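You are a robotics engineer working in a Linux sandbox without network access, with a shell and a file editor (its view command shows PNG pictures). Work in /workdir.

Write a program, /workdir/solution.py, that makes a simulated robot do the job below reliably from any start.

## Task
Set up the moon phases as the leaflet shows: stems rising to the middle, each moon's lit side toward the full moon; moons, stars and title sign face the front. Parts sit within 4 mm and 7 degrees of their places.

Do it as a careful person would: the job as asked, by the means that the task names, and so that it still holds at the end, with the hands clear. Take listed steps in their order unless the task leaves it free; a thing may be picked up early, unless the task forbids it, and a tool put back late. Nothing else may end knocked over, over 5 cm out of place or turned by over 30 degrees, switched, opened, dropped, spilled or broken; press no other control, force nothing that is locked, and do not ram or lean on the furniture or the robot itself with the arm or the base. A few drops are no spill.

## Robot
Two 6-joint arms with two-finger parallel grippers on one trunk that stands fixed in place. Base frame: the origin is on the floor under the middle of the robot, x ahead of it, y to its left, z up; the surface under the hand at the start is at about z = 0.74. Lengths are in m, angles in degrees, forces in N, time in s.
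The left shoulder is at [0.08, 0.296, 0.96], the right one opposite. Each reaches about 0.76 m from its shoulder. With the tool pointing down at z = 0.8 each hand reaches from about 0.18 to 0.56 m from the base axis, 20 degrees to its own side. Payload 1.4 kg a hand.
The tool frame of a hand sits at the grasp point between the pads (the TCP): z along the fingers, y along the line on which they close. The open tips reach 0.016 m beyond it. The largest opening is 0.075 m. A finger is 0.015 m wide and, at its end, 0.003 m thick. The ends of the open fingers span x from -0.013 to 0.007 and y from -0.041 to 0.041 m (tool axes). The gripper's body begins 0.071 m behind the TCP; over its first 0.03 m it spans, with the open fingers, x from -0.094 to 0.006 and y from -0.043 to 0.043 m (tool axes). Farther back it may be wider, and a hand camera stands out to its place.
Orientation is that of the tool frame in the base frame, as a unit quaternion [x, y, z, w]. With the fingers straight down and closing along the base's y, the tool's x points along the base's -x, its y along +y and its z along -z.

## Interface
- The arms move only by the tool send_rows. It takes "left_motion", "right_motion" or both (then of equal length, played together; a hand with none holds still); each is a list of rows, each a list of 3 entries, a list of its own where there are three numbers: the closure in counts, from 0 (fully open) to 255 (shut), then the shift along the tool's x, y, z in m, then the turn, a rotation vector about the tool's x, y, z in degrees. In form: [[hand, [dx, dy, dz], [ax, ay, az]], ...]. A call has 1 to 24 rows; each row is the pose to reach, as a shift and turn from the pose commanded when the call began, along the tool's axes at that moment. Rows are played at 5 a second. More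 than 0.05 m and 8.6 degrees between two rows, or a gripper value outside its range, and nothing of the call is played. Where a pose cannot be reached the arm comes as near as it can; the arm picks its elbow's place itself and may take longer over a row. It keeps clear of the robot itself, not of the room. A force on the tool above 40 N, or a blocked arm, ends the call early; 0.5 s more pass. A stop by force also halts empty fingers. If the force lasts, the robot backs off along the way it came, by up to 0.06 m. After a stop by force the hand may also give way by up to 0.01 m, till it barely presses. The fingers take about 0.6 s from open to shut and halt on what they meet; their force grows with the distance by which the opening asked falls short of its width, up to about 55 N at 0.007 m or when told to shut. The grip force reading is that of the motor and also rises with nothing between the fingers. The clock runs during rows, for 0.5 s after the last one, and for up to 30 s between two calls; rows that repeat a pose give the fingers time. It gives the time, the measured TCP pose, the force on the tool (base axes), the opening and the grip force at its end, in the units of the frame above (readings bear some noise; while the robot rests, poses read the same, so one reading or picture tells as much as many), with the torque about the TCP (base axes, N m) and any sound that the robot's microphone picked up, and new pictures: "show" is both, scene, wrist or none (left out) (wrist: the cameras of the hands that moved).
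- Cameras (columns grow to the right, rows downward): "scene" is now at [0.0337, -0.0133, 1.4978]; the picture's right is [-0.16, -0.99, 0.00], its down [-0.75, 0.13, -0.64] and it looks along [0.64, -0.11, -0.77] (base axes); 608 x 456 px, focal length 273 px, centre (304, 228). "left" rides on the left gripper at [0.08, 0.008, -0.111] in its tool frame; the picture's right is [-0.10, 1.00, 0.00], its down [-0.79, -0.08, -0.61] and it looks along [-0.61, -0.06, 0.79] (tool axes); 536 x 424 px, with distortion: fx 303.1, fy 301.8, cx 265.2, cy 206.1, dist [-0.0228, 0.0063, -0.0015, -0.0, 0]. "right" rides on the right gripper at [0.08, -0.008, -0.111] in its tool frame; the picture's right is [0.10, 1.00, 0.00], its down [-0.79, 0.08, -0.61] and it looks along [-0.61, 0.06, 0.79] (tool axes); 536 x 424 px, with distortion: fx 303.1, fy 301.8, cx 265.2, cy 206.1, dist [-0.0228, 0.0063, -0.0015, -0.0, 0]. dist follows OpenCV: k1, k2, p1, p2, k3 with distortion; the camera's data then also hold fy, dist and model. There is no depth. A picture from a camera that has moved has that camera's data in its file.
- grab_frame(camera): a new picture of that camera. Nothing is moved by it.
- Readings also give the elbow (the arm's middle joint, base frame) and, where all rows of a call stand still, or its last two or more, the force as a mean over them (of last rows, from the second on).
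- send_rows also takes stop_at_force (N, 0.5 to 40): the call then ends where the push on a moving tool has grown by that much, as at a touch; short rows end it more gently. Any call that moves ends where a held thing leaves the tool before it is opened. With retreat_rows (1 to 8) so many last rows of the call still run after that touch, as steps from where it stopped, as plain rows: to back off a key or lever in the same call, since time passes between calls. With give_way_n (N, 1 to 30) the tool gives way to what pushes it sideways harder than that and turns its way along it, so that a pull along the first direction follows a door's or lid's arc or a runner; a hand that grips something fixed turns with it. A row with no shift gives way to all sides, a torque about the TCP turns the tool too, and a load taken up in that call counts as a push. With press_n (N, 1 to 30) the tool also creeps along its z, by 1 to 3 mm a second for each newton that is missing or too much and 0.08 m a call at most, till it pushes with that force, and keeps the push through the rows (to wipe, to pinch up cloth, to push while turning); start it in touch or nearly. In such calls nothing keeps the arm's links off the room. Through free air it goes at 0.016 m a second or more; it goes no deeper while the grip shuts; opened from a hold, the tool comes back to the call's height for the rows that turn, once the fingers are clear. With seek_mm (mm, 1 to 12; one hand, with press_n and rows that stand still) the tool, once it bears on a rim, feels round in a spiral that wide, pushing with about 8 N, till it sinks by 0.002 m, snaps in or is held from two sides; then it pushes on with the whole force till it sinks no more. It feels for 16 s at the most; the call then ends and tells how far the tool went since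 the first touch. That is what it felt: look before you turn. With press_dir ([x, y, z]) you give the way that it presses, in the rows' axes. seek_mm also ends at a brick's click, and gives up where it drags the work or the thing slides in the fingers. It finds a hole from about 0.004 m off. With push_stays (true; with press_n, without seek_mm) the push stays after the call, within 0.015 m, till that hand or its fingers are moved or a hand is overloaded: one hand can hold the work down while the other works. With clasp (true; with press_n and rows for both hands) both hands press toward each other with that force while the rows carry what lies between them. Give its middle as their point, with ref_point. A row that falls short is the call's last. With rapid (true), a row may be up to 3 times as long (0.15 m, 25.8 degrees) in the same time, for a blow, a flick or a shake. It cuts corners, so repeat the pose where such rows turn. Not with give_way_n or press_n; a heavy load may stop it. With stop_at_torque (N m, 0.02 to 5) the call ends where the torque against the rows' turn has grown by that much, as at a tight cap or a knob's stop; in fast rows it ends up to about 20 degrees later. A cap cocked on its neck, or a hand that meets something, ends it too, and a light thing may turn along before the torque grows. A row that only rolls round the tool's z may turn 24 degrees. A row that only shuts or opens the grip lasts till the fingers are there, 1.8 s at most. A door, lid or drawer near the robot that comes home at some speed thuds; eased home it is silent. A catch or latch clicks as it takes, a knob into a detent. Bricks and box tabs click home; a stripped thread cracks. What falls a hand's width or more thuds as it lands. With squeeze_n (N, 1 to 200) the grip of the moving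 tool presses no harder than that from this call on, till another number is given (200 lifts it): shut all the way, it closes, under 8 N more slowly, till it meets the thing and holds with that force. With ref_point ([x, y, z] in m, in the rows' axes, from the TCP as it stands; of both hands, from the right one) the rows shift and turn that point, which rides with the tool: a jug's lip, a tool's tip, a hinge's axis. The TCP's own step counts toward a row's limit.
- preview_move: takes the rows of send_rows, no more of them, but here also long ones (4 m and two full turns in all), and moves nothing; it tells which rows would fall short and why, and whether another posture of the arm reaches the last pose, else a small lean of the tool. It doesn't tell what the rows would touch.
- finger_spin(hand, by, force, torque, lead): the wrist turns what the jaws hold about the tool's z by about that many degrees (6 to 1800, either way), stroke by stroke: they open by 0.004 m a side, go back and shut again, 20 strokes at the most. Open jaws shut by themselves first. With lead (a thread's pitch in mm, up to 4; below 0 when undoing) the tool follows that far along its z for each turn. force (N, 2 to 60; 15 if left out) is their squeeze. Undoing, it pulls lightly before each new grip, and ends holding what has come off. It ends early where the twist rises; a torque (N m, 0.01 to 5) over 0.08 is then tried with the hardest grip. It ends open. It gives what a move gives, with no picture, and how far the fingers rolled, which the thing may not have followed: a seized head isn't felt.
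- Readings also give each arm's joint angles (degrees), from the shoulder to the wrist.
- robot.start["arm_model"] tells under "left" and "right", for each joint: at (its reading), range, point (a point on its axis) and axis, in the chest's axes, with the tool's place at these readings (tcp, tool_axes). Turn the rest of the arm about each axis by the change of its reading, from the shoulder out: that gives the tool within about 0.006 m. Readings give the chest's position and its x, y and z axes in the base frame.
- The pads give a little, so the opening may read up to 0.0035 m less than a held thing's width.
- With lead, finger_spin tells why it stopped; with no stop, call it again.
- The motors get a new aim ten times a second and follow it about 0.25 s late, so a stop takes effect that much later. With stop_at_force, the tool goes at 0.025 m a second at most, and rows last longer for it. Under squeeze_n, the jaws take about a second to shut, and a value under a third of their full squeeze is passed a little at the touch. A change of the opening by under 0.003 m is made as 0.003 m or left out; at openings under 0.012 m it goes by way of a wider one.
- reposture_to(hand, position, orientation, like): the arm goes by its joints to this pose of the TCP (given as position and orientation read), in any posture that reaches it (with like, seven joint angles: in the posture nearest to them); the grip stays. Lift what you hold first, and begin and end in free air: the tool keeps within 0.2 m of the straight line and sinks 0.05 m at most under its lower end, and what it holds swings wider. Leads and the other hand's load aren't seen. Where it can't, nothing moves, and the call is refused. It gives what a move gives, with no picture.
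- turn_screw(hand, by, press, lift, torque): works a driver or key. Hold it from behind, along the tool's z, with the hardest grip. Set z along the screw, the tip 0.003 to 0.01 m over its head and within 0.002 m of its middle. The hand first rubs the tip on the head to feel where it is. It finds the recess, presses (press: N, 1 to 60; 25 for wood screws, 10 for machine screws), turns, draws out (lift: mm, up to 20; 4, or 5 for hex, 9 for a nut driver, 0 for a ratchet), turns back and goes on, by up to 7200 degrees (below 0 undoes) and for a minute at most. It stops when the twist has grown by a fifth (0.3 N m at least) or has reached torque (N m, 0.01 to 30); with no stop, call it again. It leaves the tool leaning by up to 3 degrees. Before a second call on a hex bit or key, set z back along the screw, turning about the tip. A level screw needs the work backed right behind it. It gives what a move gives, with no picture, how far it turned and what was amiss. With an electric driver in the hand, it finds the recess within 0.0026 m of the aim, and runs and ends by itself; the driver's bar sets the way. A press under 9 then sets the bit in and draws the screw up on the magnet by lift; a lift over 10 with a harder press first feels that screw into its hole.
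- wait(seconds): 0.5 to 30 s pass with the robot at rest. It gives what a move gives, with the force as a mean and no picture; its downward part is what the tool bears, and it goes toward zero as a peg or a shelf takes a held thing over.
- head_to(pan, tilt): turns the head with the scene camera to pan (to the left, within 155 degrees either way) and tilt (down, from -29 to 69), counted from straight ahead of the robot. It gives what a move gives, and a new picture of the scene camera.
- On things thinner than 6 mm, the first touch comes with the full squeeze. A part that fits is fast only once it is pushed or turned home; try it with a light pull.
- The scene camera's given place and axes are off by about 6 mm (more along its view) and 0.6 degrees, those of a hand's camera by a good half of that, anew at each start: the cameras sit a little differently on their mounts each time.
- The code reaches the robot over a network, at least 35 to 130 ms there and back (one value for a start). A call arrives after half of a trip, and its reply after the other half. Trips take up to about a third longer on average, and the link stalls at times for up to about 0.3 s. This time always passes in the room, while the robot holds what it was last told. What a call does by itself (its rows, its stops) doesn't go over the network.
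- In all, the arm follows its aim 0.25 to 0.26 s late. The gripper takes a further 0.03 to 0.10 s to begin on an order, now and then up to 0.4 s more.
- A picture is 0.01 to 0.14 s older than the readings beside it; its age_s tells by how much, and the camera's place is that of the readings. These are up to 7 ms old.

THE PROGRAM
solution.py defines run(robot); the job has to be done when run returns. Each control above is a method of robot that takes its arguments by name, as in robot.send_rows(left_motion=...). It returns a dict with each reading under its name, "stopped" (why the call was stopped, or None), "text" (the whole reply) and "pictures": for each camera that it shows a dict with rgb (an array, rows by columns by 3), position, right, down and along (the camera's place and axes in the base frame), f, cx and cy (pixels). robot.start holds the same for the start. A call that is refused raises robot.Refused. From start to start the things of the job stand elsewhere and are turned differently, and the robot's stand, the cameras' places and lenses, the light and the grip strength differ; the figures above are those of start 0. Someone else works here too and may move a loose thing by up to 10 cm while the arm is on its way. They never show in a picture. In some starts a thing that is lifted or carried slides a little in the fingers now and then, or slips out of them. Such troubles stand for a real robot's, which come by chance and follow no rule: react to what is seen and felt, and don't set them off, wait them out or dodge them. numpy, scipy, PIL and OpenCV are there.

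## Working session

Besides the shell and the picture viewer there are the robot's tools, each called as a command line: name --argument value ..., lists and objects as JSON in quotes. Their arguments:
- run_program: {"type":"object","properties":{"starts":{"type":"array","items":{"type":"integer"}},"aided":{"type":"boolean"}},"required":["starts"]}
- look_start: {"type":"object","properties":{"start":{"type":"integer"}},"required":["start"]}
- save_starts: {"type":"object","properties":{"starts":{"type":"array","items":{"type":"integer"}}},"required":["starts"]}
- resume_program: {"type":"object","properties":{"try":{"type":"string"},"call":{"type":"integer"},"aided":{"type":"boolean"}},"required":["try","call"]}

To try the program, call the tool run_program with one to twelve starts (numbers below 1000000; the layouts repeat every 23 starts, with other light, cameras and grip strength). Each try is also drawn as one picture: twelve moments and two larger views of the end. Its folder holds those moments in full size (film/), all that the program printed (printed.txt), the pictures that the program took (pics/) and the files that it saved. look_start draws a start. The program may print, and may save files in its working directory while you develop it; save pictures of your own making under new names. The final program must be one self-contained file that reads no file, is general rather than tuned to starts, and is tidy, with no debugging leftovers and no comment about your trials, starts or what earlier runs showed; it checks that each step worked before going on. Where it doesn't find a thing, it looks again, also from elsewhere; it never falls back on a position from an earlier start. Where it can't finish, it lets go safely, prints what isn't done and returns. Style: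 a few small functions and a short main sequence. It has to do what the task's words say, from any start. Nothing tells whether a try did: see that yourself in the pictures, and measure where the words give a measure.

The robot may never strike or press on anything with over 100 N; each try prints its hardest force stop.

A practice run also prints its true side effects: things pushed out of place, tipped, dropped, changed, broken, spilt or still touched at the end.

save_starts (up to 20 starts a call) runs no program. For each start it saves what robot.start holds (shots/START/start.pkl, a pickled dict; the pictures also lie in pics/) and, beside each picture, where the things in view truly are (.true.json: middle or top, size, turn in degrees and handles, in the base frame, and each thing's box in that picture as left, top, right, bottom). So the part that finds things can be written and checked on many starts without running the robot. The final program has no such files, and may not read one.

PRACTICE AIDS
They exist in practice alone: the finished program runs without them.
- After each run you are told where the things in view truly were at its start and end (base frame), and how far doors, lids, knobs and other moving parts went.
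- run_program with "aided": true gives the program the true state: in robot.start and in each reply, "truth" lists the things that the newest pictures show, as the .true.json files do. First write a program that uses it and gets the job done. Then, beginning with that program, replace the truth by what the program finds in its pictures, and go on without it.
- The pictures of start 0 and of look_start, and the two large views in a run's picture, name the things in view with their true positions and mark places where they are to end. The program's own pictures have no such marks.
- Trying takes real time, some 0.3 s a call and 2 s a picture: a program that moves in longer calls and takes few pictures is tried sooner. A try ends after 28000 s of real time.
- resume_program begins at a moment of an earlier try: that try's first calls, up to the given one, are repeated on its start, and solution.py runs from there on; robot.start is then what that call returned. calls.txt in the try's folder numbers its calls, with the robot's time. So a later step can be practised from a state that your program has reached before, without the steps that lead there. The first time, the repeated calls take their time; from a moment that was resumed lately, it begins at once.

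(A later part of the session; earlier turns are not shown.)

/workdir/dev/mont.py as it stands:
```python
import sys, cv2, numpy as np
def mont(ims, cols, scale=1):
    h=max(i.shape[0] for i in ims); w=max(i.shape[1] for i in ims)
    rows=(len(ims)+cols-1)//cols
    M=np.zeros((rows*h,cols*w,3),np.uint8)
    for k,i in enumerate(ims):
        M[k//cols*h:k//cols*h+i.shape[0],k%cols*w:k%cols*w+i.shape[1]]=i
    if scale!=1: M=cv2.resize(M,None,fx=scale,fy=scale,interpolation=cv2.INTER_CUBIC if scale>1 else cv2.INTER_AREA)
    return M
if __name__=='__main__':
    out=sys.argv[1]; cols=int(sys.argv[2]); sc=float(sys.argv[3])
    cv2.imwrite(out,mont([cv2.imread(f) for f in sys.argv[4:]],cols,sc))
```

```bash
cd /workdir && cat src/i_job.py src/h_loose.py
```

```text
# ---------------------------------------------------------------- the job

class Job:
    def __init__(self, robot):
        self.robot, self.kit, self.head_error, self.first_sight = robot, Kit(), np.zeros(3), None
        self.arms = [Arm(robot, self.kit, name) for name in ("left", "right")]
        self.arms[0].other, self.arms[1].other = self.arms[::-1]

    def survey(self):
        """Maps the table with the head camera, the arms out of the way."""
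        for arm in self.arms:
            arm.park()
        for pan, tilt in ((0, 60), (15, 55), (-15, 55)):
            shot = Shot(self.robot.head_to(pan=pan, tilt=tilt)["pictures"]["scene"])
            shot.camera = shift(*self.head_error) @ shot.camera
            missing = map_table(self.kit, shot)
            if not missing:
                break
        if not all(board.known for board in missing):
            raise Setback("cannot find the " + " and the ".join(board.name for board in missing))
        return shot

    def calibrate(self):
        """Lets each hand find its fingers and its rack, and shifts the map to where the hands see it."""
        for arm, rack in zip(self.arms, (self.kit.moon_rack, self.kit.stem_rack)):
            spot = put(rack.pose, [0, 0, 0.02])
            for heading in (0, 30, -30):
                look_from(arm, spot, bearing(arm, spot) + heading, 5)
                if arm.find_fingers():
                    break
                print("SETBACK (fingers not found)")
            arm.wood = board_tone(arm.past_hands(arm.locate(rack, wide=True)), rack)
        self.head_error = -np.mean([arm.error[6:] for arm in self.arms], 0) * [1, 1, 0]
        for thing in self.kit.boards + [self.kit.leaflet]:
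            if thing.local is not None:
                thing.local = shift(*self.head_error) @ thing.local
        for arm in self.arms:
            arm.error[6:] += self.head_error
            arm.usual = arm.error.copy()

    def bring_stand(self):
        for _ in range(6):
            route, gain = stand_route(self.kit)
            print("route", len(route), gain, route[0][:2, 3], yaw_of(route[0]), route[-1][:2, 3], yaw_of(route[-1]))
            if gain < 1.5 or len(route) < 3:
                return
            arm, grip, count = plan_slide(self.arms, route)
            slide(arm, grip, route[:count])
            self.survey()

    def find_moons(self):
        arm, rack, views = self.arms[0], self.kit.moon_rack, []
        spot = put(rack.pose, [0, 0, 0.035])
        for heading, tilt in ((-45, 20), (0, 30), (45, 20)):
            look_from(arm, spot, bearing(arm, spot) + heading, tilt)
            views.append(arm.past_hands(arm.locate(rack)))
        name_moons(self.kit, self.kit.moons, views)

    def prepare(self):
        for step in (self.survey, self.calibrate, self.find_moons, self.survey, self.bring_stand):
            self.persist(step)
        self.first_sight = self.survey()
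        for part in self.kit.parts:
            part.seats = [(part.on, part.local), (self.kit.stand, part.place)]

    def likely_spots(self, part):
        """Where a lost part may be: in a seat, on the table or caught on other parts below where it was, or where something is new."""
        last, others = put(part.last_seen, [0, 0, part.middle]), self.kit.cloud(self.kit.leaflet)
        news = list(new_spots(self.kit, self.first_sight, self.survey(), last))
        seats = [put(board.pose @ local, [0, 0, part.middle]) for board, local in part.seats]
        below = others[(norm((others - last)[:, :2], axis=1) < 0.04) & (others[:, 2] < last[2] + 0.03), 2].max(initial=0)
        return ([seat for seat in seats if norm(seat - last) < 0.01] + [news[0], np.r_[last[:2], TABLE + 0.02]]
                + [np.r_[last[:2], below]] * int(below > TABLE + 0.06) + news[1:])

    def find_part(self, part):
        """Searches the likely spots, from several sides, till the part is seen clearly; else takes the best that was seen."""
        if part.known:
            part.lose()
        spots, finds = self.likely_spots(part), [(0, None, None)]
        for heading, least in ((0, 0.56), (50, 0.5), (-50, 0.45)):
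            for spot in spots:
                if finds[-1][0] < 0.68:
                    with suppress(Blocked):
                        finds.append(find_near(self.arms[int(spot[1] < 0)], part, spot, heading))
            quality, on, local = max(finds, key=lambda found: found[0])
            if quality > least:
                part.on, part.local = on, local
                print("   at rest", put(part.pose, [0, 0, part.middle]) * 1000, lean_of(part.pose))
                return
        raise Blocked(f"the {part.name} is nowhere to be seen")

    def seated(self, part):
        return part.on is self.kit.stand and part.local[2, 3] < part.place[2, 3] + 0.0035 and lean_of(part.local) < 10

    def done(self, part):
        return self.seated(part) and straight(part)

    def set_part(self, part):
        if part.on is None:
            self.find_part(part)
        if part.on is None:
            retrieve(self.arms, part)
        elif part.on in self.kit.boards and not self.seated(part):
            pick(self.arms, part)
        if part.passing:
            hand_over(part.on, part)
        if part.on in self.arms:
            place(part.on, part)
        twist(self.arms, part)

    def build(self):
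        """Sets the parts in their order. One that is blocked waits till another is set."""
        tries, waiting = dict.fromkeys(self.kit.parts, 0), []
        while True:
            ready = [part for part in self.kit.parts if not self.done(part) and tries[part] < 7 and part not in waiting
                     and (part.stem is None or self.done(part.stem))]
            if not ready:
                return
            part = ready[0]
            tries[part] += 1
            try:
                self.set_part(part)
                waiting.clear()
            except Setback as setback:
                self.recover(setback, part)
                if part.on in self.arms and tries[part] in (4, 7):
                    self.persist(lay_down, part.on, part)
                elif part.on not in self.arms and isinstance(setback, Blocked):
                    tries[part] -= part.known
                    waiting.append(part)

    def inspect(self, aside):
        """Looks at the stand from four places and measures what is on it; a part that is not seen there is lost."""
        stand, views, maps = self.kit.stand, [], []
        for arm in self.arms:
            arm.other.park()
            for along, heading in ((-0.02, -5), (0.08, -35)):
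                look_from(arm, put(stand.pose, [-along * arm.side, 0, 0.11]), yaw_of(stand.pose) + 90 + heading * arm.side + aside, 20)
                views.append(arm.past_hands(arm.locate(stand)))
                maps.append(colour_maps(views[-1], arm.wood))
        self.arms[1].park()
        crowned = [moon.stem for moon in self.kit.moons if moon.on is stand]
        for part in self.kit.parts:
            if part.on is stand and part not in crowned:
                try:
                    measure_standing(self.arms[0], part, views, loosely=True)
                    self.arms[0].log("final " + part.name, between(part.place, part.local))
                    print("      ", true_error(self.kit, part), "off", off_place(part) * 1000)
                except Missing:
                    print("SETBACK missing at the end", part.name)
                    part.lose()
        for moon in self.kit.moons:
            if moon.on is stand and lit_side_wrong(moon, views, maps):
                print("SETBACK lit side wrong", moon.name)
                moon.local = moon.local @ turn("z", 180)

    def recover(self, setback, thing):
        """Draws back, notes what has failed or gone missing and maps the table anew."""
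        print("SETBACK", setback)
        thing.failed, thing.tried = thing.failed + thing.tried, []
        if isinstance(setback, Missing) and setback.part is thing and thing.on not in self.arms and thing in self.kit.parts:
            thing.lose()
        for last in (False, False, True):
            for arm in self.arms:
                arm.retreat()
                arm.error, arm.last_fix = arm.usual.copy(), np.zeros(3)
            with suppress(*[] if last else [Setback]):
                return self.survey()

    def persist(self, step, *args):
        for _ in range(3):
            try:
                return step(*args)
            except Setback as setback:
                self.recover(setback, self.kit.stand)
        return step(*args)

    def withdraw(self):
        """Puts down what a hand still holds and takes both hands clear."""
        for arm in self.arms:
            if arm.held:
                with suppress(Setback):
                    lay_down(arm, arm.held)
        for arm in self.arms:
            with suppress(Setback):
                arm.park()

    def undone(self):
        return [part.name for part in self.kit.parts if not self.done(part)]


def run(robot):
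    job = Job(robot)
    try:
        job.prepare()
        for aside in (0, 25, -25):
            job.build()
            job.persist(job.inspect, aside)
            if not job.undone():
                break
    except Setback as setback:
        print("Gave up:", setback)
    job.withdraw()
    if job.undone():
        print("Not done:", ", ".join(job.undone()))


# ---------------------------------------------------------------- parts that have fallen

def new_spots(kit, before, after, last_spot):
    """Spots where the head camera sees outlines that were not there before and that no known part explains."""
    after = after.past(part for part in kit.parts if part.on not in kit.boards[1:])
    spots, square = lattice(MAP_X, MAP_Y, [TABLE + 0.012]).reshape(len(MAP_X), len(MAP_Y), 3), np.ones((3, 3))
    old, new = [sample(norm(cv2.morphologyEx(tones(shot.rgb), cv2.MORPH_GRADIENT, square), axis=2) * free,
                       shot.pixels(np.eye(4), spots)) for shot, free in ((before, 1), (after, after.free))]
    gain = cv2.GaussianBlur(np.clip(new - cv2.dilate(old, square) - 0.05, 0, 0.3), (0, 0), 0.02 / CELL)
    gain /= 1 + (norm((spots - last_spot)[..., :2], axis=2) / 0.2) ** 2
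    for _ in range(3):
        spot = spots.reshape(-1, 3)[gain.argmax()]
        print("   new spot", spot * 1000, gain.max() * 1000)
        gain[norm(spots - spot, axis=2) < 0.06] = 0
        yield spot


def glances(arm):
    """Pictures from two steps aside and from where the hand is, as far as there is room."""
    here, cloud, views = arm.pose, arm.obstacles(), []
    arm.rest_here()
    steps = [here @ turn("z", angle) @ shift(0.04, 0, -0.01) @ turn("z", -angle) for angle in range(0, 360, 30)]
    rooms = np.array([min(min(arm.room(P, arm.gap, cloud), arm.ease(P) / 300, 0.02)
                          for P in (T, tool_pose(arm.side, joints(arm.side, T) + SIDLE))) for T in steps + [here]])
    first = np.minimum(rooms[:-1], np.roll(rooms[:-1], 4)).argmax()
    for k in (first, (first - 4) % len(steps)):
        if rooms[k] > 0.006:
            arm.sidle(steps[k])
            views.append(arm.look())
    (arm.sidle if rooms[-1] > 0.004 else arm.glide)(here)
    return views + [arm.look()]


def showing(arm, part, views):
    """The pictures without the hands and the other parts; a stem, or the sign that is sought, is told by its brass."""
    for shot in views:
        shot = shot.past(arm.kit.but(part)).without(shot.camera @ inv(arm.mount), finger_corners(arm.opening) + BODY[:1])
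        yield by_brass(shot, arm.wood) if isinstance(part, Stem if part.known else (Stem, Sign)) else shot


def pin_down(views, part, model, T, reach, wobble):
    """The pose of a part that lies within reach and about wobble degrees of T, and the share of it that is seen there."""
    centre, spread = put(T, [0, 0, part.middle]), wobble * np.array([1, 1, 1 if part.period else 0.01])
    turns = np.random.default_rng(0).normal(0, np.radians(spread), (60, 3))
    attitudes = [shift(*-centre) @ T @ shift(z=part.middle) @ nudge([0, 0, 0, *step]) @ shift(z=-part.middle) for step in turns]
    starts = hunt(views, model, centre, attitudes, lattice(*[span(-reach, reach, 0.0015)] * 3))[:3]
    fits = [fit(views, model, M, [0.004] * 3 + [*spread], (4, 3, 2, 2), least=30 * len(views)) for M in starts]
    return max(fits, key=lambda found: found[1])


def unrest(kit, points):
    """How far points are from just touching the table or a board's top, and from staying out of the boards' sides."""
    heights, inside = points[:, 2] - TABLE, 0
    for board in kit.boards:
        depth = (np.array(board.size[:2]) / 2 - abs(put(inv(board.pose), points)[:, :2])).min(1)
        over = (depth > 0) & (heights > board.size[2] - depth)
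        heights, inside = heights - over * board.size[2], max(inside, depth[~over].max(initial=0))
    return abs(heights.min()) + inside / 2


def at_rest(kit, part, T, eye):
    """The pose near T along the line of sight in which the part rests on the table or a board; T, if it is far above them."""
    sight, points = put(T, [0, 0, part.middle]) - eye, put(T, np.vstack(part.solids + [part.points]))
    steps = np.outer(span(-0.02, 0.02, 0.0005), sight / norm(sight))
    step = min(steps, key=lambda step: unrest(kit, points + step) + norm(step) / 4)
    return shift(*step) @ T if unrest(kit, points + step) < 0.01 else T


def resting_pose(kit, part, views, seen, quality):
    """How a part that was seen rests: flat, if that fits the pictures about as well, else as it was seen."""
    eye, middle = views[-1].camera[:3, 3], shift(z=part.middle)
    flat = (upright(*(seen @ middle)[:3, 3], np.degrees(np.arctan2(seen[0, 2], -seen[1, 2])))
            @ turn("x", 90) @ turn("z", 180 * (seen[2, 1] < 0)) @ inv(middle))
    flat, flat_quality = fit(views, part.edges, at_rest(kit, part, flat, eye), [0.004, 0.001, 0.004, 0.3, 4, 0.01], (4, 3, 2, 2))
    print("   flat", flat_quality)
    T = at_rest(kit, part, flat if flat_quality > quality - 0.08 else seen, eye)
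    if isinstance(part, Sign):
        flips = [np.diag([x, y, x * y, 1]) for x in (1, -1) for y in (1, -1)]
        T = min([T @ middle @ flip @ inv(middle) for flip in flips], key=lambda M: norm(between(part.last_seen, M)[3:]))
    return T


def locate_near(arm, spot):
    """Corrects the arm's pose by the large board nearest to a spot, if that can be seen."""
    with suppress(Setback):
        arm.locate(min(arm.kit.boards[:3], key=lambda board: norm(put(board.pose, board.points) - spot, axis=1).min()))


def past_leaflet(kit, shot):
    """A picture without the leaflet's print."""
    patches = [lattice((x, x + 0.043), [0], (z, z + 0.045)) for x, z in lattice(span(-0.215, 0.172, 0.044), span(0.02, 0.245, 0.046))]
    return shot.without(kit.leaflet.pose @ turn("x", -20), patches) if kit.leaflet.known else shot


def find_near(arm, part, spot, heading):
    """Looks for a part round a spot, in a seat, lying or leaning; gives how well it is seen, what it is on and its pose there."""
    arm.other.park()
    look_from(arm, spot, bearing(arm, spot) + heading, 0, 0.25)
    locate_near(arm, spot)
    views, middle = list(showing(arm, part, glances(arm))), shift(z=part.middle)
    if spot[2] < TABLE + 0.03:
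        views = [past_leaflet(arm.kit, shot) for shot in views]
    uprights = [turn("z", yaw) @ inv(middle) for yaw in range(0, 360, 6)]
    fallen = [turn("z", 360 * a) @ turn("x", 90 * b ** 3) @ turn("z", 360 * c) @ turn("x", 90 if d < 0.5 else -90) @ inv(middle)
              for a, b, c, d in np.random.default_rng(0).random((1200, 4))]
    shifts = lattice(*[span(-0.055, 0.055, 0.0018)] * 2, span(-0.016, 0.044, 0.004))
    starts = hunt(views, part.edges, np.r_[spot[:2], max(TABLE + 0.02, spot[2] - 0.02)], fallen + uprights, shifts)[:30:5]
    for board, local in part.seats:
        starts += hunt(views, part.edges, (board.pose @ local @ middle)[:3, 3], uprights, lattice(*[(-0.002, 0, 0.002)] * 3))[:1]
    seen, quality = max([pin_down(views, part, part.edges, T, 0.008, 4) for T in starts], key=lambda found: found[1])
    print("   found", part.name, quality, put(seen, [0, 0, part.middle]) * 1000, lean_of(seen), "spot", spot * 1000)
    for board, local in part.seats:
        miss = ((seen - board.pose @ local) @ middle)[:3, 3]
        if norm(miss) < 0.018 and norm(np.cross(miss, views[-1].camera[:3, 2])) < 0.009 and abs(seen[2, 2]) > 0.975:
            yaw = yaw_of(part.last_seen) + wrap(yaw_of(seen) - yaw_of(part.last_seen), 180)
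            return quality, board, upright(*local[:3, 3], yaw - yaw_of(board.pose))
    return quality, None, resting_pose(arm.kit, part, views, seen, quality)


FINGER_POINTS = np.vstack([P[(P @ faces[:, :3].T + faces[:, 3]).max(1) < 0.001] for piece, faces in zip(FINGER, FINGER_FACES)
                           for P in [lattice(*[span(a, b, 0.005) for a, b in zip(piece.min(0), piece.max(0))])]])
TIP_POINTS = np.array([(x, y, 16 - 32 * k) for k in span(0, 1, 0.05) for x in span(7, -4 - 29 * k, 6) for y in (0, 3 + 5 * k)]) / 1000


def tip_room(kit, T, gap):
    """The distance from the fingertips to the nearest board."""
    points = put(T, np.vstack([(TIP_POINTS + [0, gap / 2, 0]) * [1, side, 1] for side in (1, -1)]))
    return min((abs(put(inv(board.pose), points)) - np.array(board.size) * [0.5, 0.5, 1]).max(1).min() for board in kit.boards)


def berth(kit, part, poses, gap):
    """How far a hand in these poses stays from the other parts, which are easily knocked."""
    cloud = kit.cloud(part, part.stem, *kit.boards) + [0, 0, 1]
    return min(clearance(shift(z=1) @ T, gap, cloud) for T in poses)


def takeovers(taker, part, hold, hold_width):
    """The grips, the best first, with which a hand can take a part from the other one's hold and set it in its place."""
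    kit, aloft, options = taker.kit, shift(z=1.5), []
    fingers = [(FINGER_POINTS + [0, hold_width / 2, 0]) * [1, side, 1] for side in (1, -1)]
    giver = put(aloft @ hold, np.vstack(fingers + [BODY_POINTS]))
    there = near(kit.cloud(part, part.stem), kit.stand.pose @ part.place)
    for grip, width in part.grips:
        placing = place_options(taker, part, grip, width, there)[0]
        for yaw in range(0, 360, 30) if part.period == 0 else [0]:
            T = aloft @ turn("z", yaw) @ grip
            room = min(clearance(P, width + 3 * SPARE, giver) for P in way_in(T)) if placing > -0.5 else 0
            if room > 0.006:
                hidden = blindness(taker, T @ shift(z=-0.03), put(T, [0, 0, 0.01]), giver)
                options.append((placing + min(room, 0.02) / 0.02 - min(hidden, 1) - 5 * width, yaw, grip, width))
    return sorted(options, key=lambda option: -option[0])


def plan_retrieval(arms, part):
    """The arm and grip that take a loose part, and whether it then has to be passed to the other hand."""
    kit, options = arms[0].kit, []
    cloud, ends = near(kit.cloud(), part.pose), [np.eye(4), shift(z=2 * part.middle) @ turn("x", 180)]
    there = near(kit.cloud(part, part.stem), kit.stand.pose @ part.place)
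    poses = [part.pose @ end for end in ends[:1 + isinstance(part, Stem)]]
    direct = [(P @ turn("z", yaw), grip, width, False) for P in poses for grip, width in part.grips
              for yaw in (range(0, 360, 20) if part.period == 0 else [0])]
    for arm, (P, grip, width, passing) in itertools.product(arms, direct + [(P, *g, True) for P in poses for g in part.passing_grips]):
        T = P @ grip
        if T[2, 2] < -0.5:
            raised = shift(z=0.007 * passing) @ T
            score = min(comfort(arm, way_in(raised) + [shift(z=0.04) @ T], width + 1.5 * SPARE, cloud), 0.8)
            if score > 0.3:
                score = min([score] + [tip_room(kit, M, width + 1.5 * SPARE) / 0.009 for M in way_in(raised)])
            if score > 0.3:
                hidden = min(blindness(arm, T @ shift(z=-0.03), put(T, [0, 0, 0.008]), near(kit.cloud(part), T)), 1)
                room = min(berth(kit, part, way_in(T), width + 1.5 * SPARE), 0.025) / 0.04
                merit = score + room - 0.3 * hidden - abs(T[2, 1]) - 0.2 * passing - part.misgiving(arm, grip) / 2
                options.append((merit, arm, P, grip, width, passing))
    for _, arm, P, grip, width, passing in sorted(options, key=lambda option: -option[0])[:60:2]:
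        if takeovers(arm.other, part, grip, width) if passing else place_options(arm, part, grip, width, there)[0] > -0.3:
            return arm, P, grip, width, passing
    raise Blocked(f"no grip takes the fallen {part.name}")


def touches(part):
    """Spots for the fingertips, and the headings in which they then move a part: a stem by its end, others by their top."""
    if not isinstance(part, Stem):
        return [(put(part.pose, [0, 0, part.middle]) + [0, 0, 0.003], range(0, 360, 15))]
    ends = [part.pose @ shift(z=-0.009), part.pose @ shift(z=part.length + 0.009) @ turn("x", 180)]
    return [(T[:3, 3] + [0, 0, -0.004] + aside * np.cross([0, 0, 1], T[:3, 2]), yaw_of(T @ turn("y", -90)) + span(-30, 30, 15))
            for T in ends for aside in (-0.003, 0, 0.003)]


def plan_drag(arms, part):
    """The arm, the pose of its shut fingers and the stroke that bring a part into the open and toward the robot's middle."""
    kit, points, options = arms[0].kit, put(part.pose, part.points), []
    cloud = near(kit.cloud(part), part.pose, 0.4)
    walls = cloud[cloud[:, 2] > points[:, 2].min() + 0.006, :2]

    def crowding(stroke):
        gaps = np.array([cdist((points + k * stroke)[:, :2], walls).min(1, initial=0.025) for k in span(0.2, 1, 0.2)])
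        return 2 - (gaps.min(1).mean() + gaps.mean()) / 0.025 + 3 * norm((points.mean(0) + stroke)[:2] - [0.35, 0])
    for spot, headings in touches(part):
        strokes = [stroke for length in (0.05, 0.1)
                   for stroke in sorted([length * turn("z", heading)[:3, 0] for heading in headings], key=crowding)[:2]]
        gains = [crowding(np.zeros(3)) - crowding(stroke) for stroke in strokes]
        for arm, yaw, tilt, lean in itertools.product(arms, range(0, 360, 30), (0, 20, 40), (0, -15, 15)):
            T = shift(*spot) @ hand(yaw, tilt) @ turn("x", lean) @ shift(-0.0015, 0, -0.016)
            for stroke, gain in zip(strokes, gains):
                poses = way_in(shift(z=0.008) @ T) + [shift(*stroke * k + [0, 0, 0.008]) @ T for k in (0.33, 0.67, 1)]
                score = min(comfort(arm, poses, 0, cloud), 1)
                score = min([score] + [tip_room(kit, M, 0) / 0.006 for M in poses if score > 0.3])
                if score > 0.3 and gain > 0.05:
                    room = min(berth(kit, part, poses, 0), 0.025) / 0.04
                    merit = 2 * gain + score + room - (tilt + abs(lean)) / 150 - part.misgiving(arm, inv(part.pose) @ T)
                    options.append((merit, arm, T, stroke))
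    if not options:
        raise Blocked(f"no grip takes the fallen {part.name}")
    return max(options, key=lambda option: option[0])[1:]


def plan_handover(giver, part):
    """The pose in which a part is held out, and the turn, grip and width with which the other hand takes it."""
    taker, hold, cloud = giver.other, inv(part.local), giver.kit.cloud(part)
    spots = lattice((0.34, 0.39), (-0.06, 0, 0.06), (1.0, 1.06))
    poses = np.array([pose(R, spot) for R in Rotation.random(700, 0) for spot in spots])

    def easy(arm, grip):
        return np.minimum(arm.ease(poses @ grip), arm.ease(poses @ grip @ shift(z=-0.07)) + 4)
    giving, options = easy(giver, hold), []
    for merit, yaw, grip, width in takeovers(taker, part, hold, giver.opening)[:40]:
        both = np.minimum(giving, easy(taker, turn("z", yaw) @ grip))
        options += [(merit + min(both[i], 25) / 25, poses[i], yaw, grip, width) for i in np.argsort(-both)[:3] if both[i] > 8]
    for _, P, yaw, grip, width in sorted(options, key=lambda option: -option[0]):
        hands = [(giver.side, P @ hold), (taker.side, P @ turn("z", yaw) @ grip)]
        if arm_gap(*hands) > 0.04 and min(clearance(T @ shift(z=-back), OPEN, cloud) for _, T in hands for back in (0, 0.07)) > 0.03:
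            return P, yaw, grip, width
    raise Setback(f"the {part.name} cannot be passed on")


def come_near(arm, part, grip, gap):
    """Brings the hand to just short of a part that is on no board, by the sight of the part; gives the pose seen."""
    model = arm.other.view_of(part, part.pose) if part.on else part.edges
    arm.travel(standoff(arm, part.pose @ grip, gap, 0.06), gap=gap)
    if not part.on:
        locate_near(arm, part.pose[:3, 3])
    views = list(showing(arm, part, glances(arm)))
    seen, quality = pin_down(views, part, model, part.pose, *((0.024, 3) if part.on else (0.012, 1)))
    arm.log(f"loose {quality:.2f} {len(views)}", between(part.pose, seen))
    if quality < 0.35:
        raise Missing(part)
    if berth(arm.kit, part, way_in(seen @ grip), gap) < 0:
        raise Setback(f"the {part.name} lies too close to others")
    for back in (0.035, 0.018):
        arm.glide(seen @ grip @ shift(z=-back))
        arm.settle(seen @ grip @ shift(z=-back), [0, 0, 0], 0.001)
        closer, quality = fit(list(showing(arm, part, [arm.look()])), model, seen, [0.001] * 3 + [0.5] * 3, (6, 4, 3, 2, 2))
        arm.log(f"loose {quality:.2f}", between(seen, closer))
        seen = closer if quality > 0.4 else seen
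    return seen


def take_loose(arm, part, grip, width, spare, press=0.0):
    part.tried = [(arm, grip)]
    seen = come_near(arm, part, grip, width + spare)
    arm.glide(seen @ grip, shift(z=-press) @ seen @ grip, step=0.004)
    shut_on(arm, part, width, width + spare)
    offset = between(arm.pose, seen @ grip)
    arm.log("in hand", offset)
    part.on, part.local = arm, nudge(offset * [1, 0, 1, 0, 1, 0]) @ inv(grip)


def drag_free(arms, part):
    arm, start, stroke = plan_drag(arms, part)
    print("drag", part.name, arm.name, start[:3, 3] * 1000, stroke * 1000, start[2, :3])
    arm.other.park()
    grip = inv(part.pose) @ start
    part.tried = [(arm, grip)]
    start = come_near(arm, part, grip, 0) @ grip
    arm.glide(start, *[shift(*k * stroke - [0, 0, 0.01]) @ start for k in (0, 0.5, 1)], step=0.005)
    arm.log("dragged", between(start, arm.pose))
    arm.glide(shift(z=0.008) @ arm.pose, shift(z=0.008) @ arm.pose @ shift(z=-0.035))
    part.local = shift(*stroke * 0.8) @ part.local


def retrieve(arms, part):
    try:
        arm, part.local, grip, width, passing = plan_retrieval(arms, part)
    except Blocked:
        drag_free(arms, part)
        raise Missing(part) from None
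    print("retrieve", part.name, arm.name, passing, grip[:3, 3] * 1000, (part.pose @ grip)[2, :3])
    arm.other.park()
    take_loose(arm, part, grip, width, 1.5 * SPARE, 0.007 * passing)
    part.passing = passing
    arm.glide(shift(z=0.04) @ arm.pose, step=0.006)


def hand_over(giver, part):
    held_out, yaw, grip, width = plan_handover(giver, part)
    print("hand over", held_out[:3, 3], yaw, grip[:3, 3] * 1000, width, lean_of(grip @ turn("y", 180)))
    giver.other.park()
    giver.travel(held_out @ inv(part.local))
    part.local = part.local @ turn("z", yaw)
    take_loose(giver.other, part, grip, width, 3 * SPARE)
    part.passing = False
    giver.fingers(giver.opening + 2 * SPARE)
    giver.glide(giver.pose @ shift(z=-0.06))
    giver.park()


def lay_down(arm, part):
    """Lets go of a part just above a free spot of the table."""
    cloud, load, options = arm.obstacles(), put(part.local, part.points), []
    hull = np.vstack(finger_corners(arm.opening) + BODY + [load])
    for x, y, yaw, tilt in itertools.product(span(0.24, 0.5, 0.04), span(-0.2, 0.4, 0.05), (-60, 0, 60), (0, 20)):
        T = shift(x, y * arm.side) @ hand(yaw, tilt)
        T[2, 3] = TABLE + 0.004 - put(T, hull)[:, 2].min()
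        free = cdist(put(T, load), cloud).min()
        if min(arm.ease(T), arm.ease(shift(z=0.04) @ T)) > 5 and clearance(T, 0.05, cloud) > 0.0035:
            options.append((min(free, 0.08) - abs(y) / 50, T))
    arm.travel(*[shift(z=0.04) @ T for _, T in sorted(options, key=lambda option: -option[0])[:6]])
    arm.rest_here()
    arm.glide(shift(z=-0.045) @ arm.pose, step=0.005)
    part.lose()
    arm.retreat()
```

resume_program --try "059_start12" --call 827

```text
start 12: the program ran to its end; ended at 3934 s after 1670 calls; force stops 0; side effects: none; picture: runs/060_start12/film.png
truly, at the start (base frame, m): slate stand middle [0.565, -0.044, 0.753], turned 89.0 degrees; shortest stem middle [0.361, -0.404, 0.769], turned 100.0 degrees; crescent moon middle [0.329, 0.261, 0.783], turned -87.0 degrees; short stem middle [0.415, -0.338, 0.78], turned 100.0 degrees; half moon middle [0.446, 0.322, 0.783], turned 93.0 degrees; tall stem middle [0.499, -0.435, 0.791], turned 100.0 degrees; gibbous moon middle [0.265, 0.328, 0.783], turned -87.0 degrees; tallest stem middle [0.489, -0.381, 0.802], turned 100.0 degrees; full moon middle [0.385, 0.334, 0.783], turned -87.0 degrees; tall stem middle [0.435, -0.447, 0.791], turned 100.0 degrees; gibbous moon middle [0.389, 0.254, 0.783], turned 93.0 degrees; short stem middle [0.479, -0.327, 0.78], turned 100.0 degrees; half moon middle [0.269, 0.248, 0.783], turned 93.0 degrees; shortest stem middle [0.351, -0.35, 0.769], turned 100.0 degrees; crescent moon middle [0.325, 0.341, 0.783], turned -87.0 degrees; star pin middle [0.371, -0.458, 0.772], turned -80.0 degrees
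truly, at the end (base frame, m): slate stand middle [0.434, -0.033, 0.753], turned -79.0 degrees; shortest stem middle [0.473, -0.178, 0.773], turned 127.0 degrees; crescent moon middle [0.473, -0.176, 0.815], turned 103.0 degrees; short stem middle [0.463, -0.129, 0.784], turned -98.0 degrees; half moon middle [0.636, 0.112, 0.746], turned -19.0 degrees; tall stem middle [0.434, 0.017, 0.795], turned 152.0 degrees; gibbous moon middle [0.453, -0.079, 0.859], turned 102.0 degrees; tallest stem middle [0.444, -0.031, 0.806], turned 140.0 degrees; full moon middle [0.444, -0.031, 0.88], turned 101.0 degrees; tall stem middle [0.453, -0.08, 0.795], turned 130.0 degrees; gibbous moon middle [0.434, 0.017, 0.858], turned -79.0 degrees; half moon middle [0.424, 0.065, 0.837], turned -78.0 degrees; shortest stem middle [0.414, 0.115, 0.773], turned 100.0 degrees; crescent moon middle [0.414, 0.113, 0.815], turned -79.0 degrees; star pin middle [0.482, -0.223, 0.776], turned -79.0 degrees; star pin middle [0.405, 0.16, 0.776], turned -79.0 degrees
[359/1129] SETBACK (unseen in align)
[361/1131] SETBACK (unseen in align)
[363/1135] SETBACK (unseen in align)
[365/1137] SETBACK (unseen in align)
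[367/1141] SETBACK (unseen in align)
[367/1141] SETBACK the title sign does not go in
[423/1354] SETBACK the half moon is not where it was
[445/1423] SETBACK the half moon is not where it was
[459/1476] SETBACK the half moon is not where it was
[475/1529] SETBACK no grip takes the fallen half moon
[511/1637] SETBACK no grip takes the fallen half moon
[515/1670] LOST undone ['half moon', 'crescent moon']
```

```bash
cd /workdir && cat dev/lg.sh; grep -nE "^(PART|SETBACK|drag|retrieve|hand over|LOST|TEXT)|found|at rest|new spot" runs/060_start12/dbg/log.txt | cut -c1-170 | head -90
```

```text
# compact log: lg.sh run [from-regex]
grep -v " q 0\.[6-9]\| sink \|  opening\| slide \| held \[\| hand \[\| grasp \[\| align \|TRUE.*vs\| swing " /workdir/runs/$1*/dbg/log.txt | sed 's/  */ /g' | cut -c1-${2:-150}
1:PART 0 10 half moon
2:   new spot [582.5 -15.  752. ] 67.3165
3:   new spot [707.5 -67.5 752. ] 35.324497
4:   new spot [457.5  -7.5 752. ] 34.258587
6:   found half moon 0.738984317314334 [643.68 -63.07 750.91] 109.40197983663137 spot [582.5 -15.  752. ]
8:   at rest [637.42 -66.01 756.67] 109.40197983663137
9:retrieve half moon right True [-6.75  3.9   1.5 ] [-0.13  0.45 -0.88]
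12:SETBACK the half moon is not where it was
13:PART 29 10 half moon
14:   new spot [710. -75. 752.] 89.25371
15:   new spot [590. -20. 752.] 89.175224
16:   new spot [ 712.5 -135.   752. ] 65.97635
18:   found half moon 0.47906252232993524 [659.54 -91.   741.6 ] 70.24011512126495 spot [710. -75. 752.]
21:   found half moon 0.6092451640537807 [ 658.22 -114.67  743.65] 88.50181994691575 spot [637.42 -66.01 760.  ]
24:   found half moon 0.6210422321241729 [652.52 -38.12 747.9 ] 47.889930294129364 spot [590. -20. 752.]
27:   found half moon 0.5756587412819933 [ 772.72 -173.26  745.42] 94.14487798217137 spot [ 712.5 -135.   752. ]
29:   at rest [639.35 -46.45 760.44] 47.889930294129364
30:retrieve half moon right False [ 0. -0. 60.] [ 0.37  0.64 -0.67]
36:SETBACK the half moon is not where it was
37:PART 97 10 half moon
38:   new spot [ 717.5 -112.5  752. ] 111.93946
39:   new spot [720.  -52.5 752. ] 95.52173
40:   new spot [587.5 -20.  752. ] 90.96193
42:   found half moon 0.5168716197705451 [ 659.12 -117.54  752.03] 74.884586075536 spot [ 717.5 -112.5  752. ]
45:   found half moon 0.5535638283309623 [668.61 -46.62 742.78] 114.87180328338438 spot [639.35 -46.45 760.  ]
48:   found half moon 0.45438801285124175 [660.22 -68.81 749.85] 87.59492407118084 spot [720.  -52.5 752. ]
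51:   found half moon 0.5866686658161443 [639.78 -77.52 765.78] 52.5005082849307 spot [587.5 -20.  752. ]
53:   at rest [637.33 -78.71 767.97] 52.5005082849307
54:retrieve half moon right False [-1.04  0.   52.91] [-0.49 -0.69 -0.53]
60:SETBACK the half moon is not where it was
61:PART 165 10 half moon
62:   new spot [ 717.5 -115.   752. ] 119.33374
63:   new spot [720. -55. 752.] 93.87897
64:   new spot [587.5 -20.  752. ] 85.97867
66:   found half moon 0.4754244183737134 [ 661.49 -118.07  751.89] 70.10921089620244 spot [ 717.5 -115.   752. ]
69:   found half moon 0.5555167331163626 [ 671.69 -111.64  742.47] 70.86914134535414 spot [637.33 -78.71 760.  ]
72:   found half moon 0.4738907643726894 [667.82 -36.34 743.2 ] 131.4389328219578 spot [720. -55. 752.]
75:   found half moon 0.5742546530330882 [629.73 -66.43 778.59] 58.67087986278294 spot [587.5 -20.  752. ]
77:   at rest [643.52 -58.83 766.26] 58.67087986278294
78:retrieve half moon right False [ 1.04 -0.   52.91] [ 0.34  0.74 -0.59]
84:SETBACK the half moon is not where it was
85:PART 231 10 half moon
86:   new spot [ 717.5 -115.   752. ] 116.15928
87:   new spot [720. -55. 752.] 96.75796
88:   new spot [587.5 -20.  752. ] 88.78476
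90:   found half moon 0.600226458381204 [ 781.53 -153.6   745.69] 103.04601360871345 spot [ 717.5 -115.   752. ]
93:   found half moon 0.6263631047429266 [ 667.91 -116.08  745.42] 89.2178155617015 spot [643.52 -58.83 760.  ]
96:   found half moon 0.45409820891998626 [ 662.08 -116.56  748.34] 94.34032870992446 spot [720. -55. 752.]
99:   found half moon 0.5189467794526883 [650.59 -55.02 754.54] 79.81804713378044 spot [587.5 -20.  752. ]
101:   at rest [ 652.78 -120.87  757.58] 89.2178155617015
102:retrieve half moon right True [-8.46 -3.08  6.  ] [ 0.01  0.4  -0.92]
105:SETBACK the half moon is not where it was
106:PART 285 10 half moon
107:   new spot [ 717.5 -120.   752. ] 129.5944
108:   new spot [720. -60. 752.] 93.28479
109:   new spot [587.5 -20.  752. ] 72.77987
111:   found half moon 0.6333406048436319 [ 669.94 -115.62  744.47] 75.88140914008734 spot [ 717.5 -120.   752. ]
114:   found half moon 0.6445997486943784 [ 661.83 -116.7   749.22] 89.37924111931046 spot [ 652.78 -120.87  760.  ]
117:   found half moon 0.6541724453968216 [ 673.3  -115.74  740.33] 77.06352387167233 spot [720. -60. 752.]
120:   found half moon 0.5824419818347013 [652.   -50.24 755.78] 88.56194609783162 spot [587.5 -20.  752. ]
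122:   at rest [ 659.21 -119.17  754.09] 77.06352387167233
123:drag half moon right [ 651.23 -124.71  769.9 ] [-48.3   12.94   0.  ] [-0.64 -0.2  -0.74]
129:SETBACK the half moon is not where it was
130:PART 347 10 half moon
131:   new spot [ 725.  -107.5  752. ] 129.80351
132:   new spot [722.5 -47.5 752. ] 114.07055
133:   new spot [720.   12.5 752. ] 81.96155
135:   found half moon 0.5065830356472141 [ 679.14 -114.56  749.03] 88.73438495436066 spot [ 725.  -107.5  752. ]
138:   found half moon 0.6346041902582696 [ 678.44 -115.42  746.11] 91.06951543213599 spot [ 620.57 -108.82  760.  ]
141:   found half moon 0.5067491349719819 [666.1  -36.75 757.23] 97.53875652732947 spot [722.5 -47.5 752. ]
144:   found half moon 0.49678767111993605 [659.98   2.16 756.12] 56.3828022080005 spot [720.   12.5 752. ]
146:   at rest [ 663.58 -119.41  758.89] 91.06951543213599
147:retrieve half moon right True [8.33 3.03 4.44] [ 0.14  0.41 -0.9 ]
153:SETBACK the half moon is not where it was
154:PART 419 11 half moon
204:PART 475 12 crescent moon
263:PART 552 13 crescent moon
299:PART 592 14 star
356:PART 669 15 star
414:PART 739 16 title sign
524:SETBACK (unseen in align)
596:SETBACK (unseen in align)
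611:SETBACK (unseen in align)
612:SETBACK the title sign does not go in
613:PART 967 16 title sign
620:SETBACK (unseen in align)
630:SETBACK (unseen in align)
635:SETBACK (unseen in align)
640:SETBACK (unseen in align)
645:SETBACK (unseen in align)
```

View /workdir/runs/060_start12/film.png

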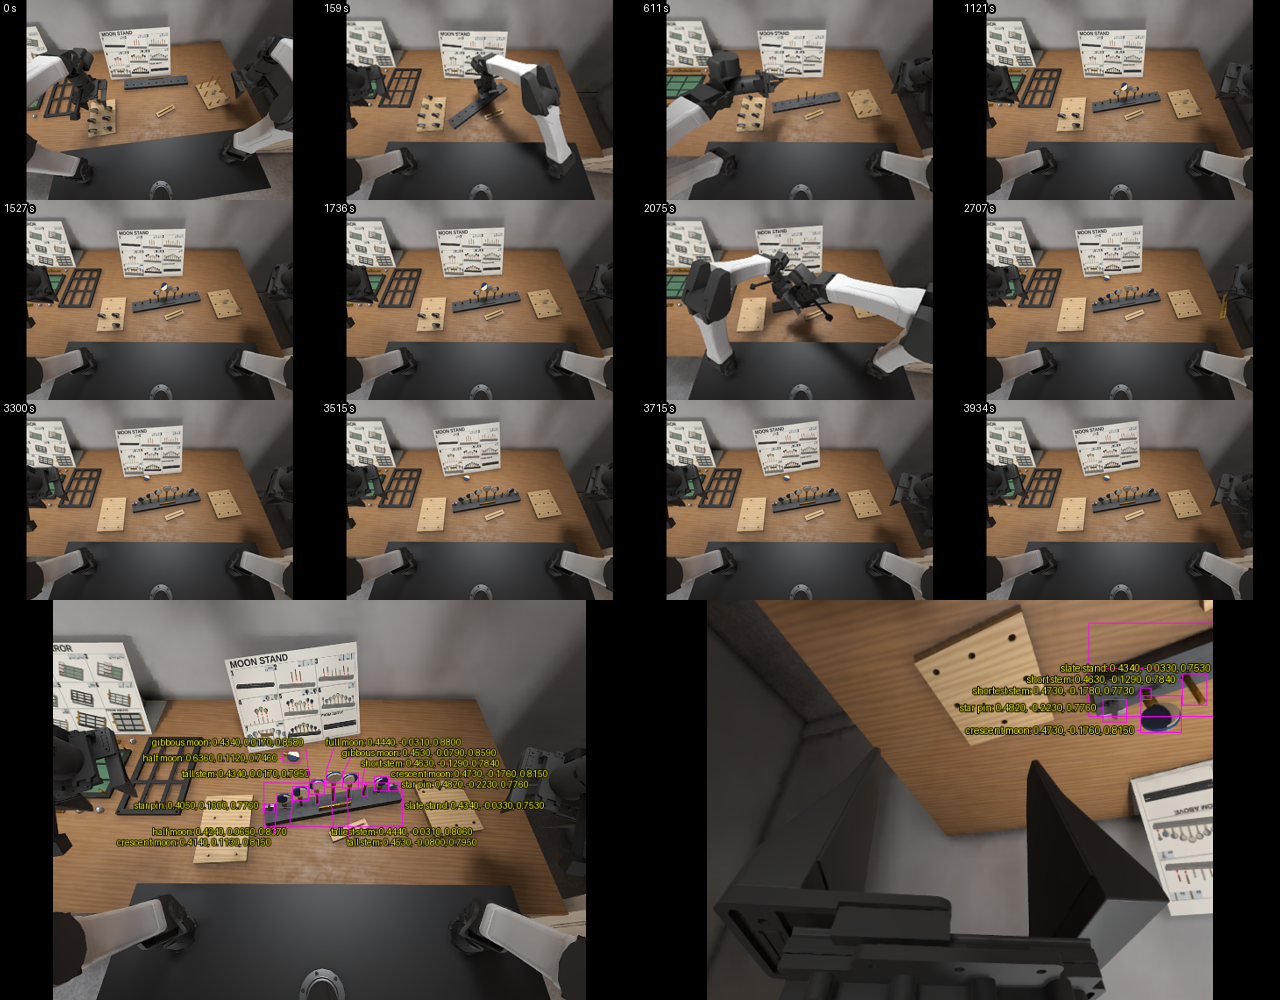

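```bash
cd /workdir && cat dev/dv.py && python dev/dv.py 060_start12 3 0.45 1 2 3 4 5 6 && cat src/d_survey.py
```

```text
import cv2,sys,glob
sys.path.insert(0,'/workdir/dev')
from mont import mont
d=sorted(glob.glob(f'/workdir/runs/{int(sys.argv[1]):03d}_*' if '_' not in sys.argv[1] else f'/workdir/runs/*{sys.argv[1]}'))[0]; cols=int(sys.argv[2]); sc=float(sys.argv[3])
cv2.imwrite('/workdir/v/a.png',mont([cv2.imread(f'{d}/dbg/{int(n):03d}.jpg') for n in sys.argv[4:]],cols,sc))


# ---------------------------------------------------------------- map of the table

CELL = 0.0025
MAP_X, MAP_Y = np.arange(0.15, 0.9, CELL), np.arange(-0.7, 0.7, CELL)


def table_map(shot, height):
    """The picture as seen from straight above: its tones, less those of the bare table."""
    spots = lattice(MAP_X, MAP_Y, [TABLE + height]).reshape(len(MAP_X), len(MAP_Y), 3)
    pixels = shot.pixels(np.eye(4), spots)
    tone = tones(sample(shot.rgb, pixels))
    middle = (abs(spots[..., 0] - 0.42) < 0.22) & (abs(spots[..., 1]) < 0.4)
    return (tone - np.median(tone[middle], 0)) * sample(shot.free, pixels)[..., None]


def rectangle(likeness, size, border=0.0125):
    """The place and yaw at which a rectangle stands out best from its border, and by how much."""
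    inner = np.round(np.array(size[:2]) / CELL / 2).astype(int) * 2 + 1
    outer, best = inner + 2 * round(border / CELL), (-1, None)
    middle = np.array(likeness.shape[::-1]) / 2
    for yaw in range(-180, 0, 3):
        warp = cv2.getRotationMatrix2D(tuple(middle), -yaw, 1) + [[0, 0, 300 - middle[0]], [0, 0, 300 - middle[1]]]
        turned = cv2.warpAffine(likeness.astype(np.float32), warp, (600, 600))
        inside, whole = (cv2.boxFilter(turned, -1, tuple(box_size[::-1]), normalize=False) for box_size in (inner, outer))
        score = inside / inner.prod() - (whole - inside) / (outer.prod() - inner.prod())
        _, top, _, at = cv2.minMaxLoc(score.astype(np.float32))
        if top > best[0]:
            column, row = cv2.invertAffineTransform(warp) @ [*at, 1]
            best = top, upright(MAP_X[0] + row * CELL, MAP_Y[0] + column * CELL, TABLE, yaw)
    return best


def footprint(T, size, margin=0.0):
    local = put(inv(T), lattice(MAP_X, MAP_Y, [TABLE]))[:, :2]
    return (abs(local) < np.array(size[:2]) / 2 + margin).all(1).reshape(len(MAP_X), len(MAP_Y))


def find_leaflet(kit, tone):
    """The leaflet is the large white patch; its lower edge stands on the table and it leans back from there."""
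    paper = ((tone[..., 0] > 0.05) & (tone[..., 1] > 0.17) & (tone[..., 2] > 0.2)).astype(np.uint8)
    paper[:, abs(MAP_Y) > 0.45] = 0
    count, labels, stats, _ = cv2.connectedComponentsWithStats(paper)
    if count < 2 or stats[1:, cv2.CC_STAT_AREA].max() < 1500:
        return np.zeros(paper.shape, bool)
    rows, columns = np.nonzero(labels == 1 + stats[1:, cv2.CC_STAT_AREA].argmax())
    hull = cv2.convexHull(np.c_[columns, rows].astype(np.int32))
    corners = cv2.approxPolyDP(hull, 4, True)[:, 0]
    corners = np.c_[MAP_X[corners[:, 1]], MAP_Y[corners[:, 0]]]
    sides = [(a, b) for a, b in zip(corners, np.roll(corners, -1, 0)) if abs(a - b)[1] > max(0.2, abs(a - b)[0])]
    a, b = sorted(min(sides, key=lambda s: s[0][0] + s[1][0]), key=lambda p: -p[1])
    kit.leaflet.local = upright(*(a + b) / 2, TABLE, np.degrees(np.arctan2(*(b - a)[::-1])))
    kit.leaflet.points = put(turn("x", -20), lattice(span(-0.215, 0.215, 0.012), [0], span(0, 0.29, 0.012)))
    return cv2.dilate(cv2.fillConvexPoly(np.zeros_like(paper), hull, 1), np.ones((5, 5))) > 0


def level(T):
    return upright(T[0, 3], T[1, 3], TABLE, yaw_of(T))


def settle_board(kit, shot, board, T):
    """Fits a board both ways round; a board seen before keeps its way, and its place unless the new one fits better."""
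    ways = [T, T @ turn("z", 180)]
    if board.known:
        ways = [board.local, min(ways, key=lambda M: abs(wrap(yaw_of(M) - yaw_of(board.local))))]
    elif board in (kit.block, kit.moon_rack):
        ways = [T]
    shot = shot.past(part for part in kit.parts if part.on is not board)
    fits = [fit([shot], kit.model(board), M, [0.01, 0.01, 0.002, 0.3, 0.3, 3], (3, 2, 2)) for M in ways]
    board.local = level(max(fits, key=lambda found: found[1])[0])


def map_table(kit, shot):
    """Finds the leaflet and the boards in a picture of the head camera; gives those that it misses."""
    missing, taken = [], find_leaflet(kit, table_map(shot, 0))
    tone = table_map(shot, 0.016)
    light, grey, blue = tone.transpose(2, 0, 1)
    slate = np.clip((grey - 0.12) / 0.12, 0, 1) * (light < 0.2)
    brass = np.clip(-blue / 0.15, 0, 1) * (grey > 0)
    wood = np.maximum(np.clip((grey - 0.6 * np.maximum(blue, 0)) / 0.08, 0, 1) * (blue < 0.17), brass)
    wood *= ~cv2.dilate(cv2.morphologyEx((slate > 0.9).astype(np.uint8), cv2.MORPH_OPEN, np.ones((15, 15))),
                        np.ones((5, 5))).astype(bool)
    filled = cv2.morphologyEx(wood, cv2.MORPH_CLOSE, np.ones((13, 13))) / 2 + wood / 2
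    left = np.clip(0.5 + MAP_Y / 0.2, 0.3, 1)
    for board, likeness in ((kit.stand, slate), (kit.moon_rack, filled * left), (kit.stem_rack, wood), (kit.block, wood)):
        if not kit.emptied(board):
            score, T = rectangle(likeness * ~taken * (footprint(board.local, board.size, 0.14) if board.known else 1), board.size)
            board.score = score
            if score < 0.3:
                missing.append(board)
                continue
            settle_board(kit, shot, board, T)
        taken |= footprint(board.local, board.size, 0.008)
    return missing
```

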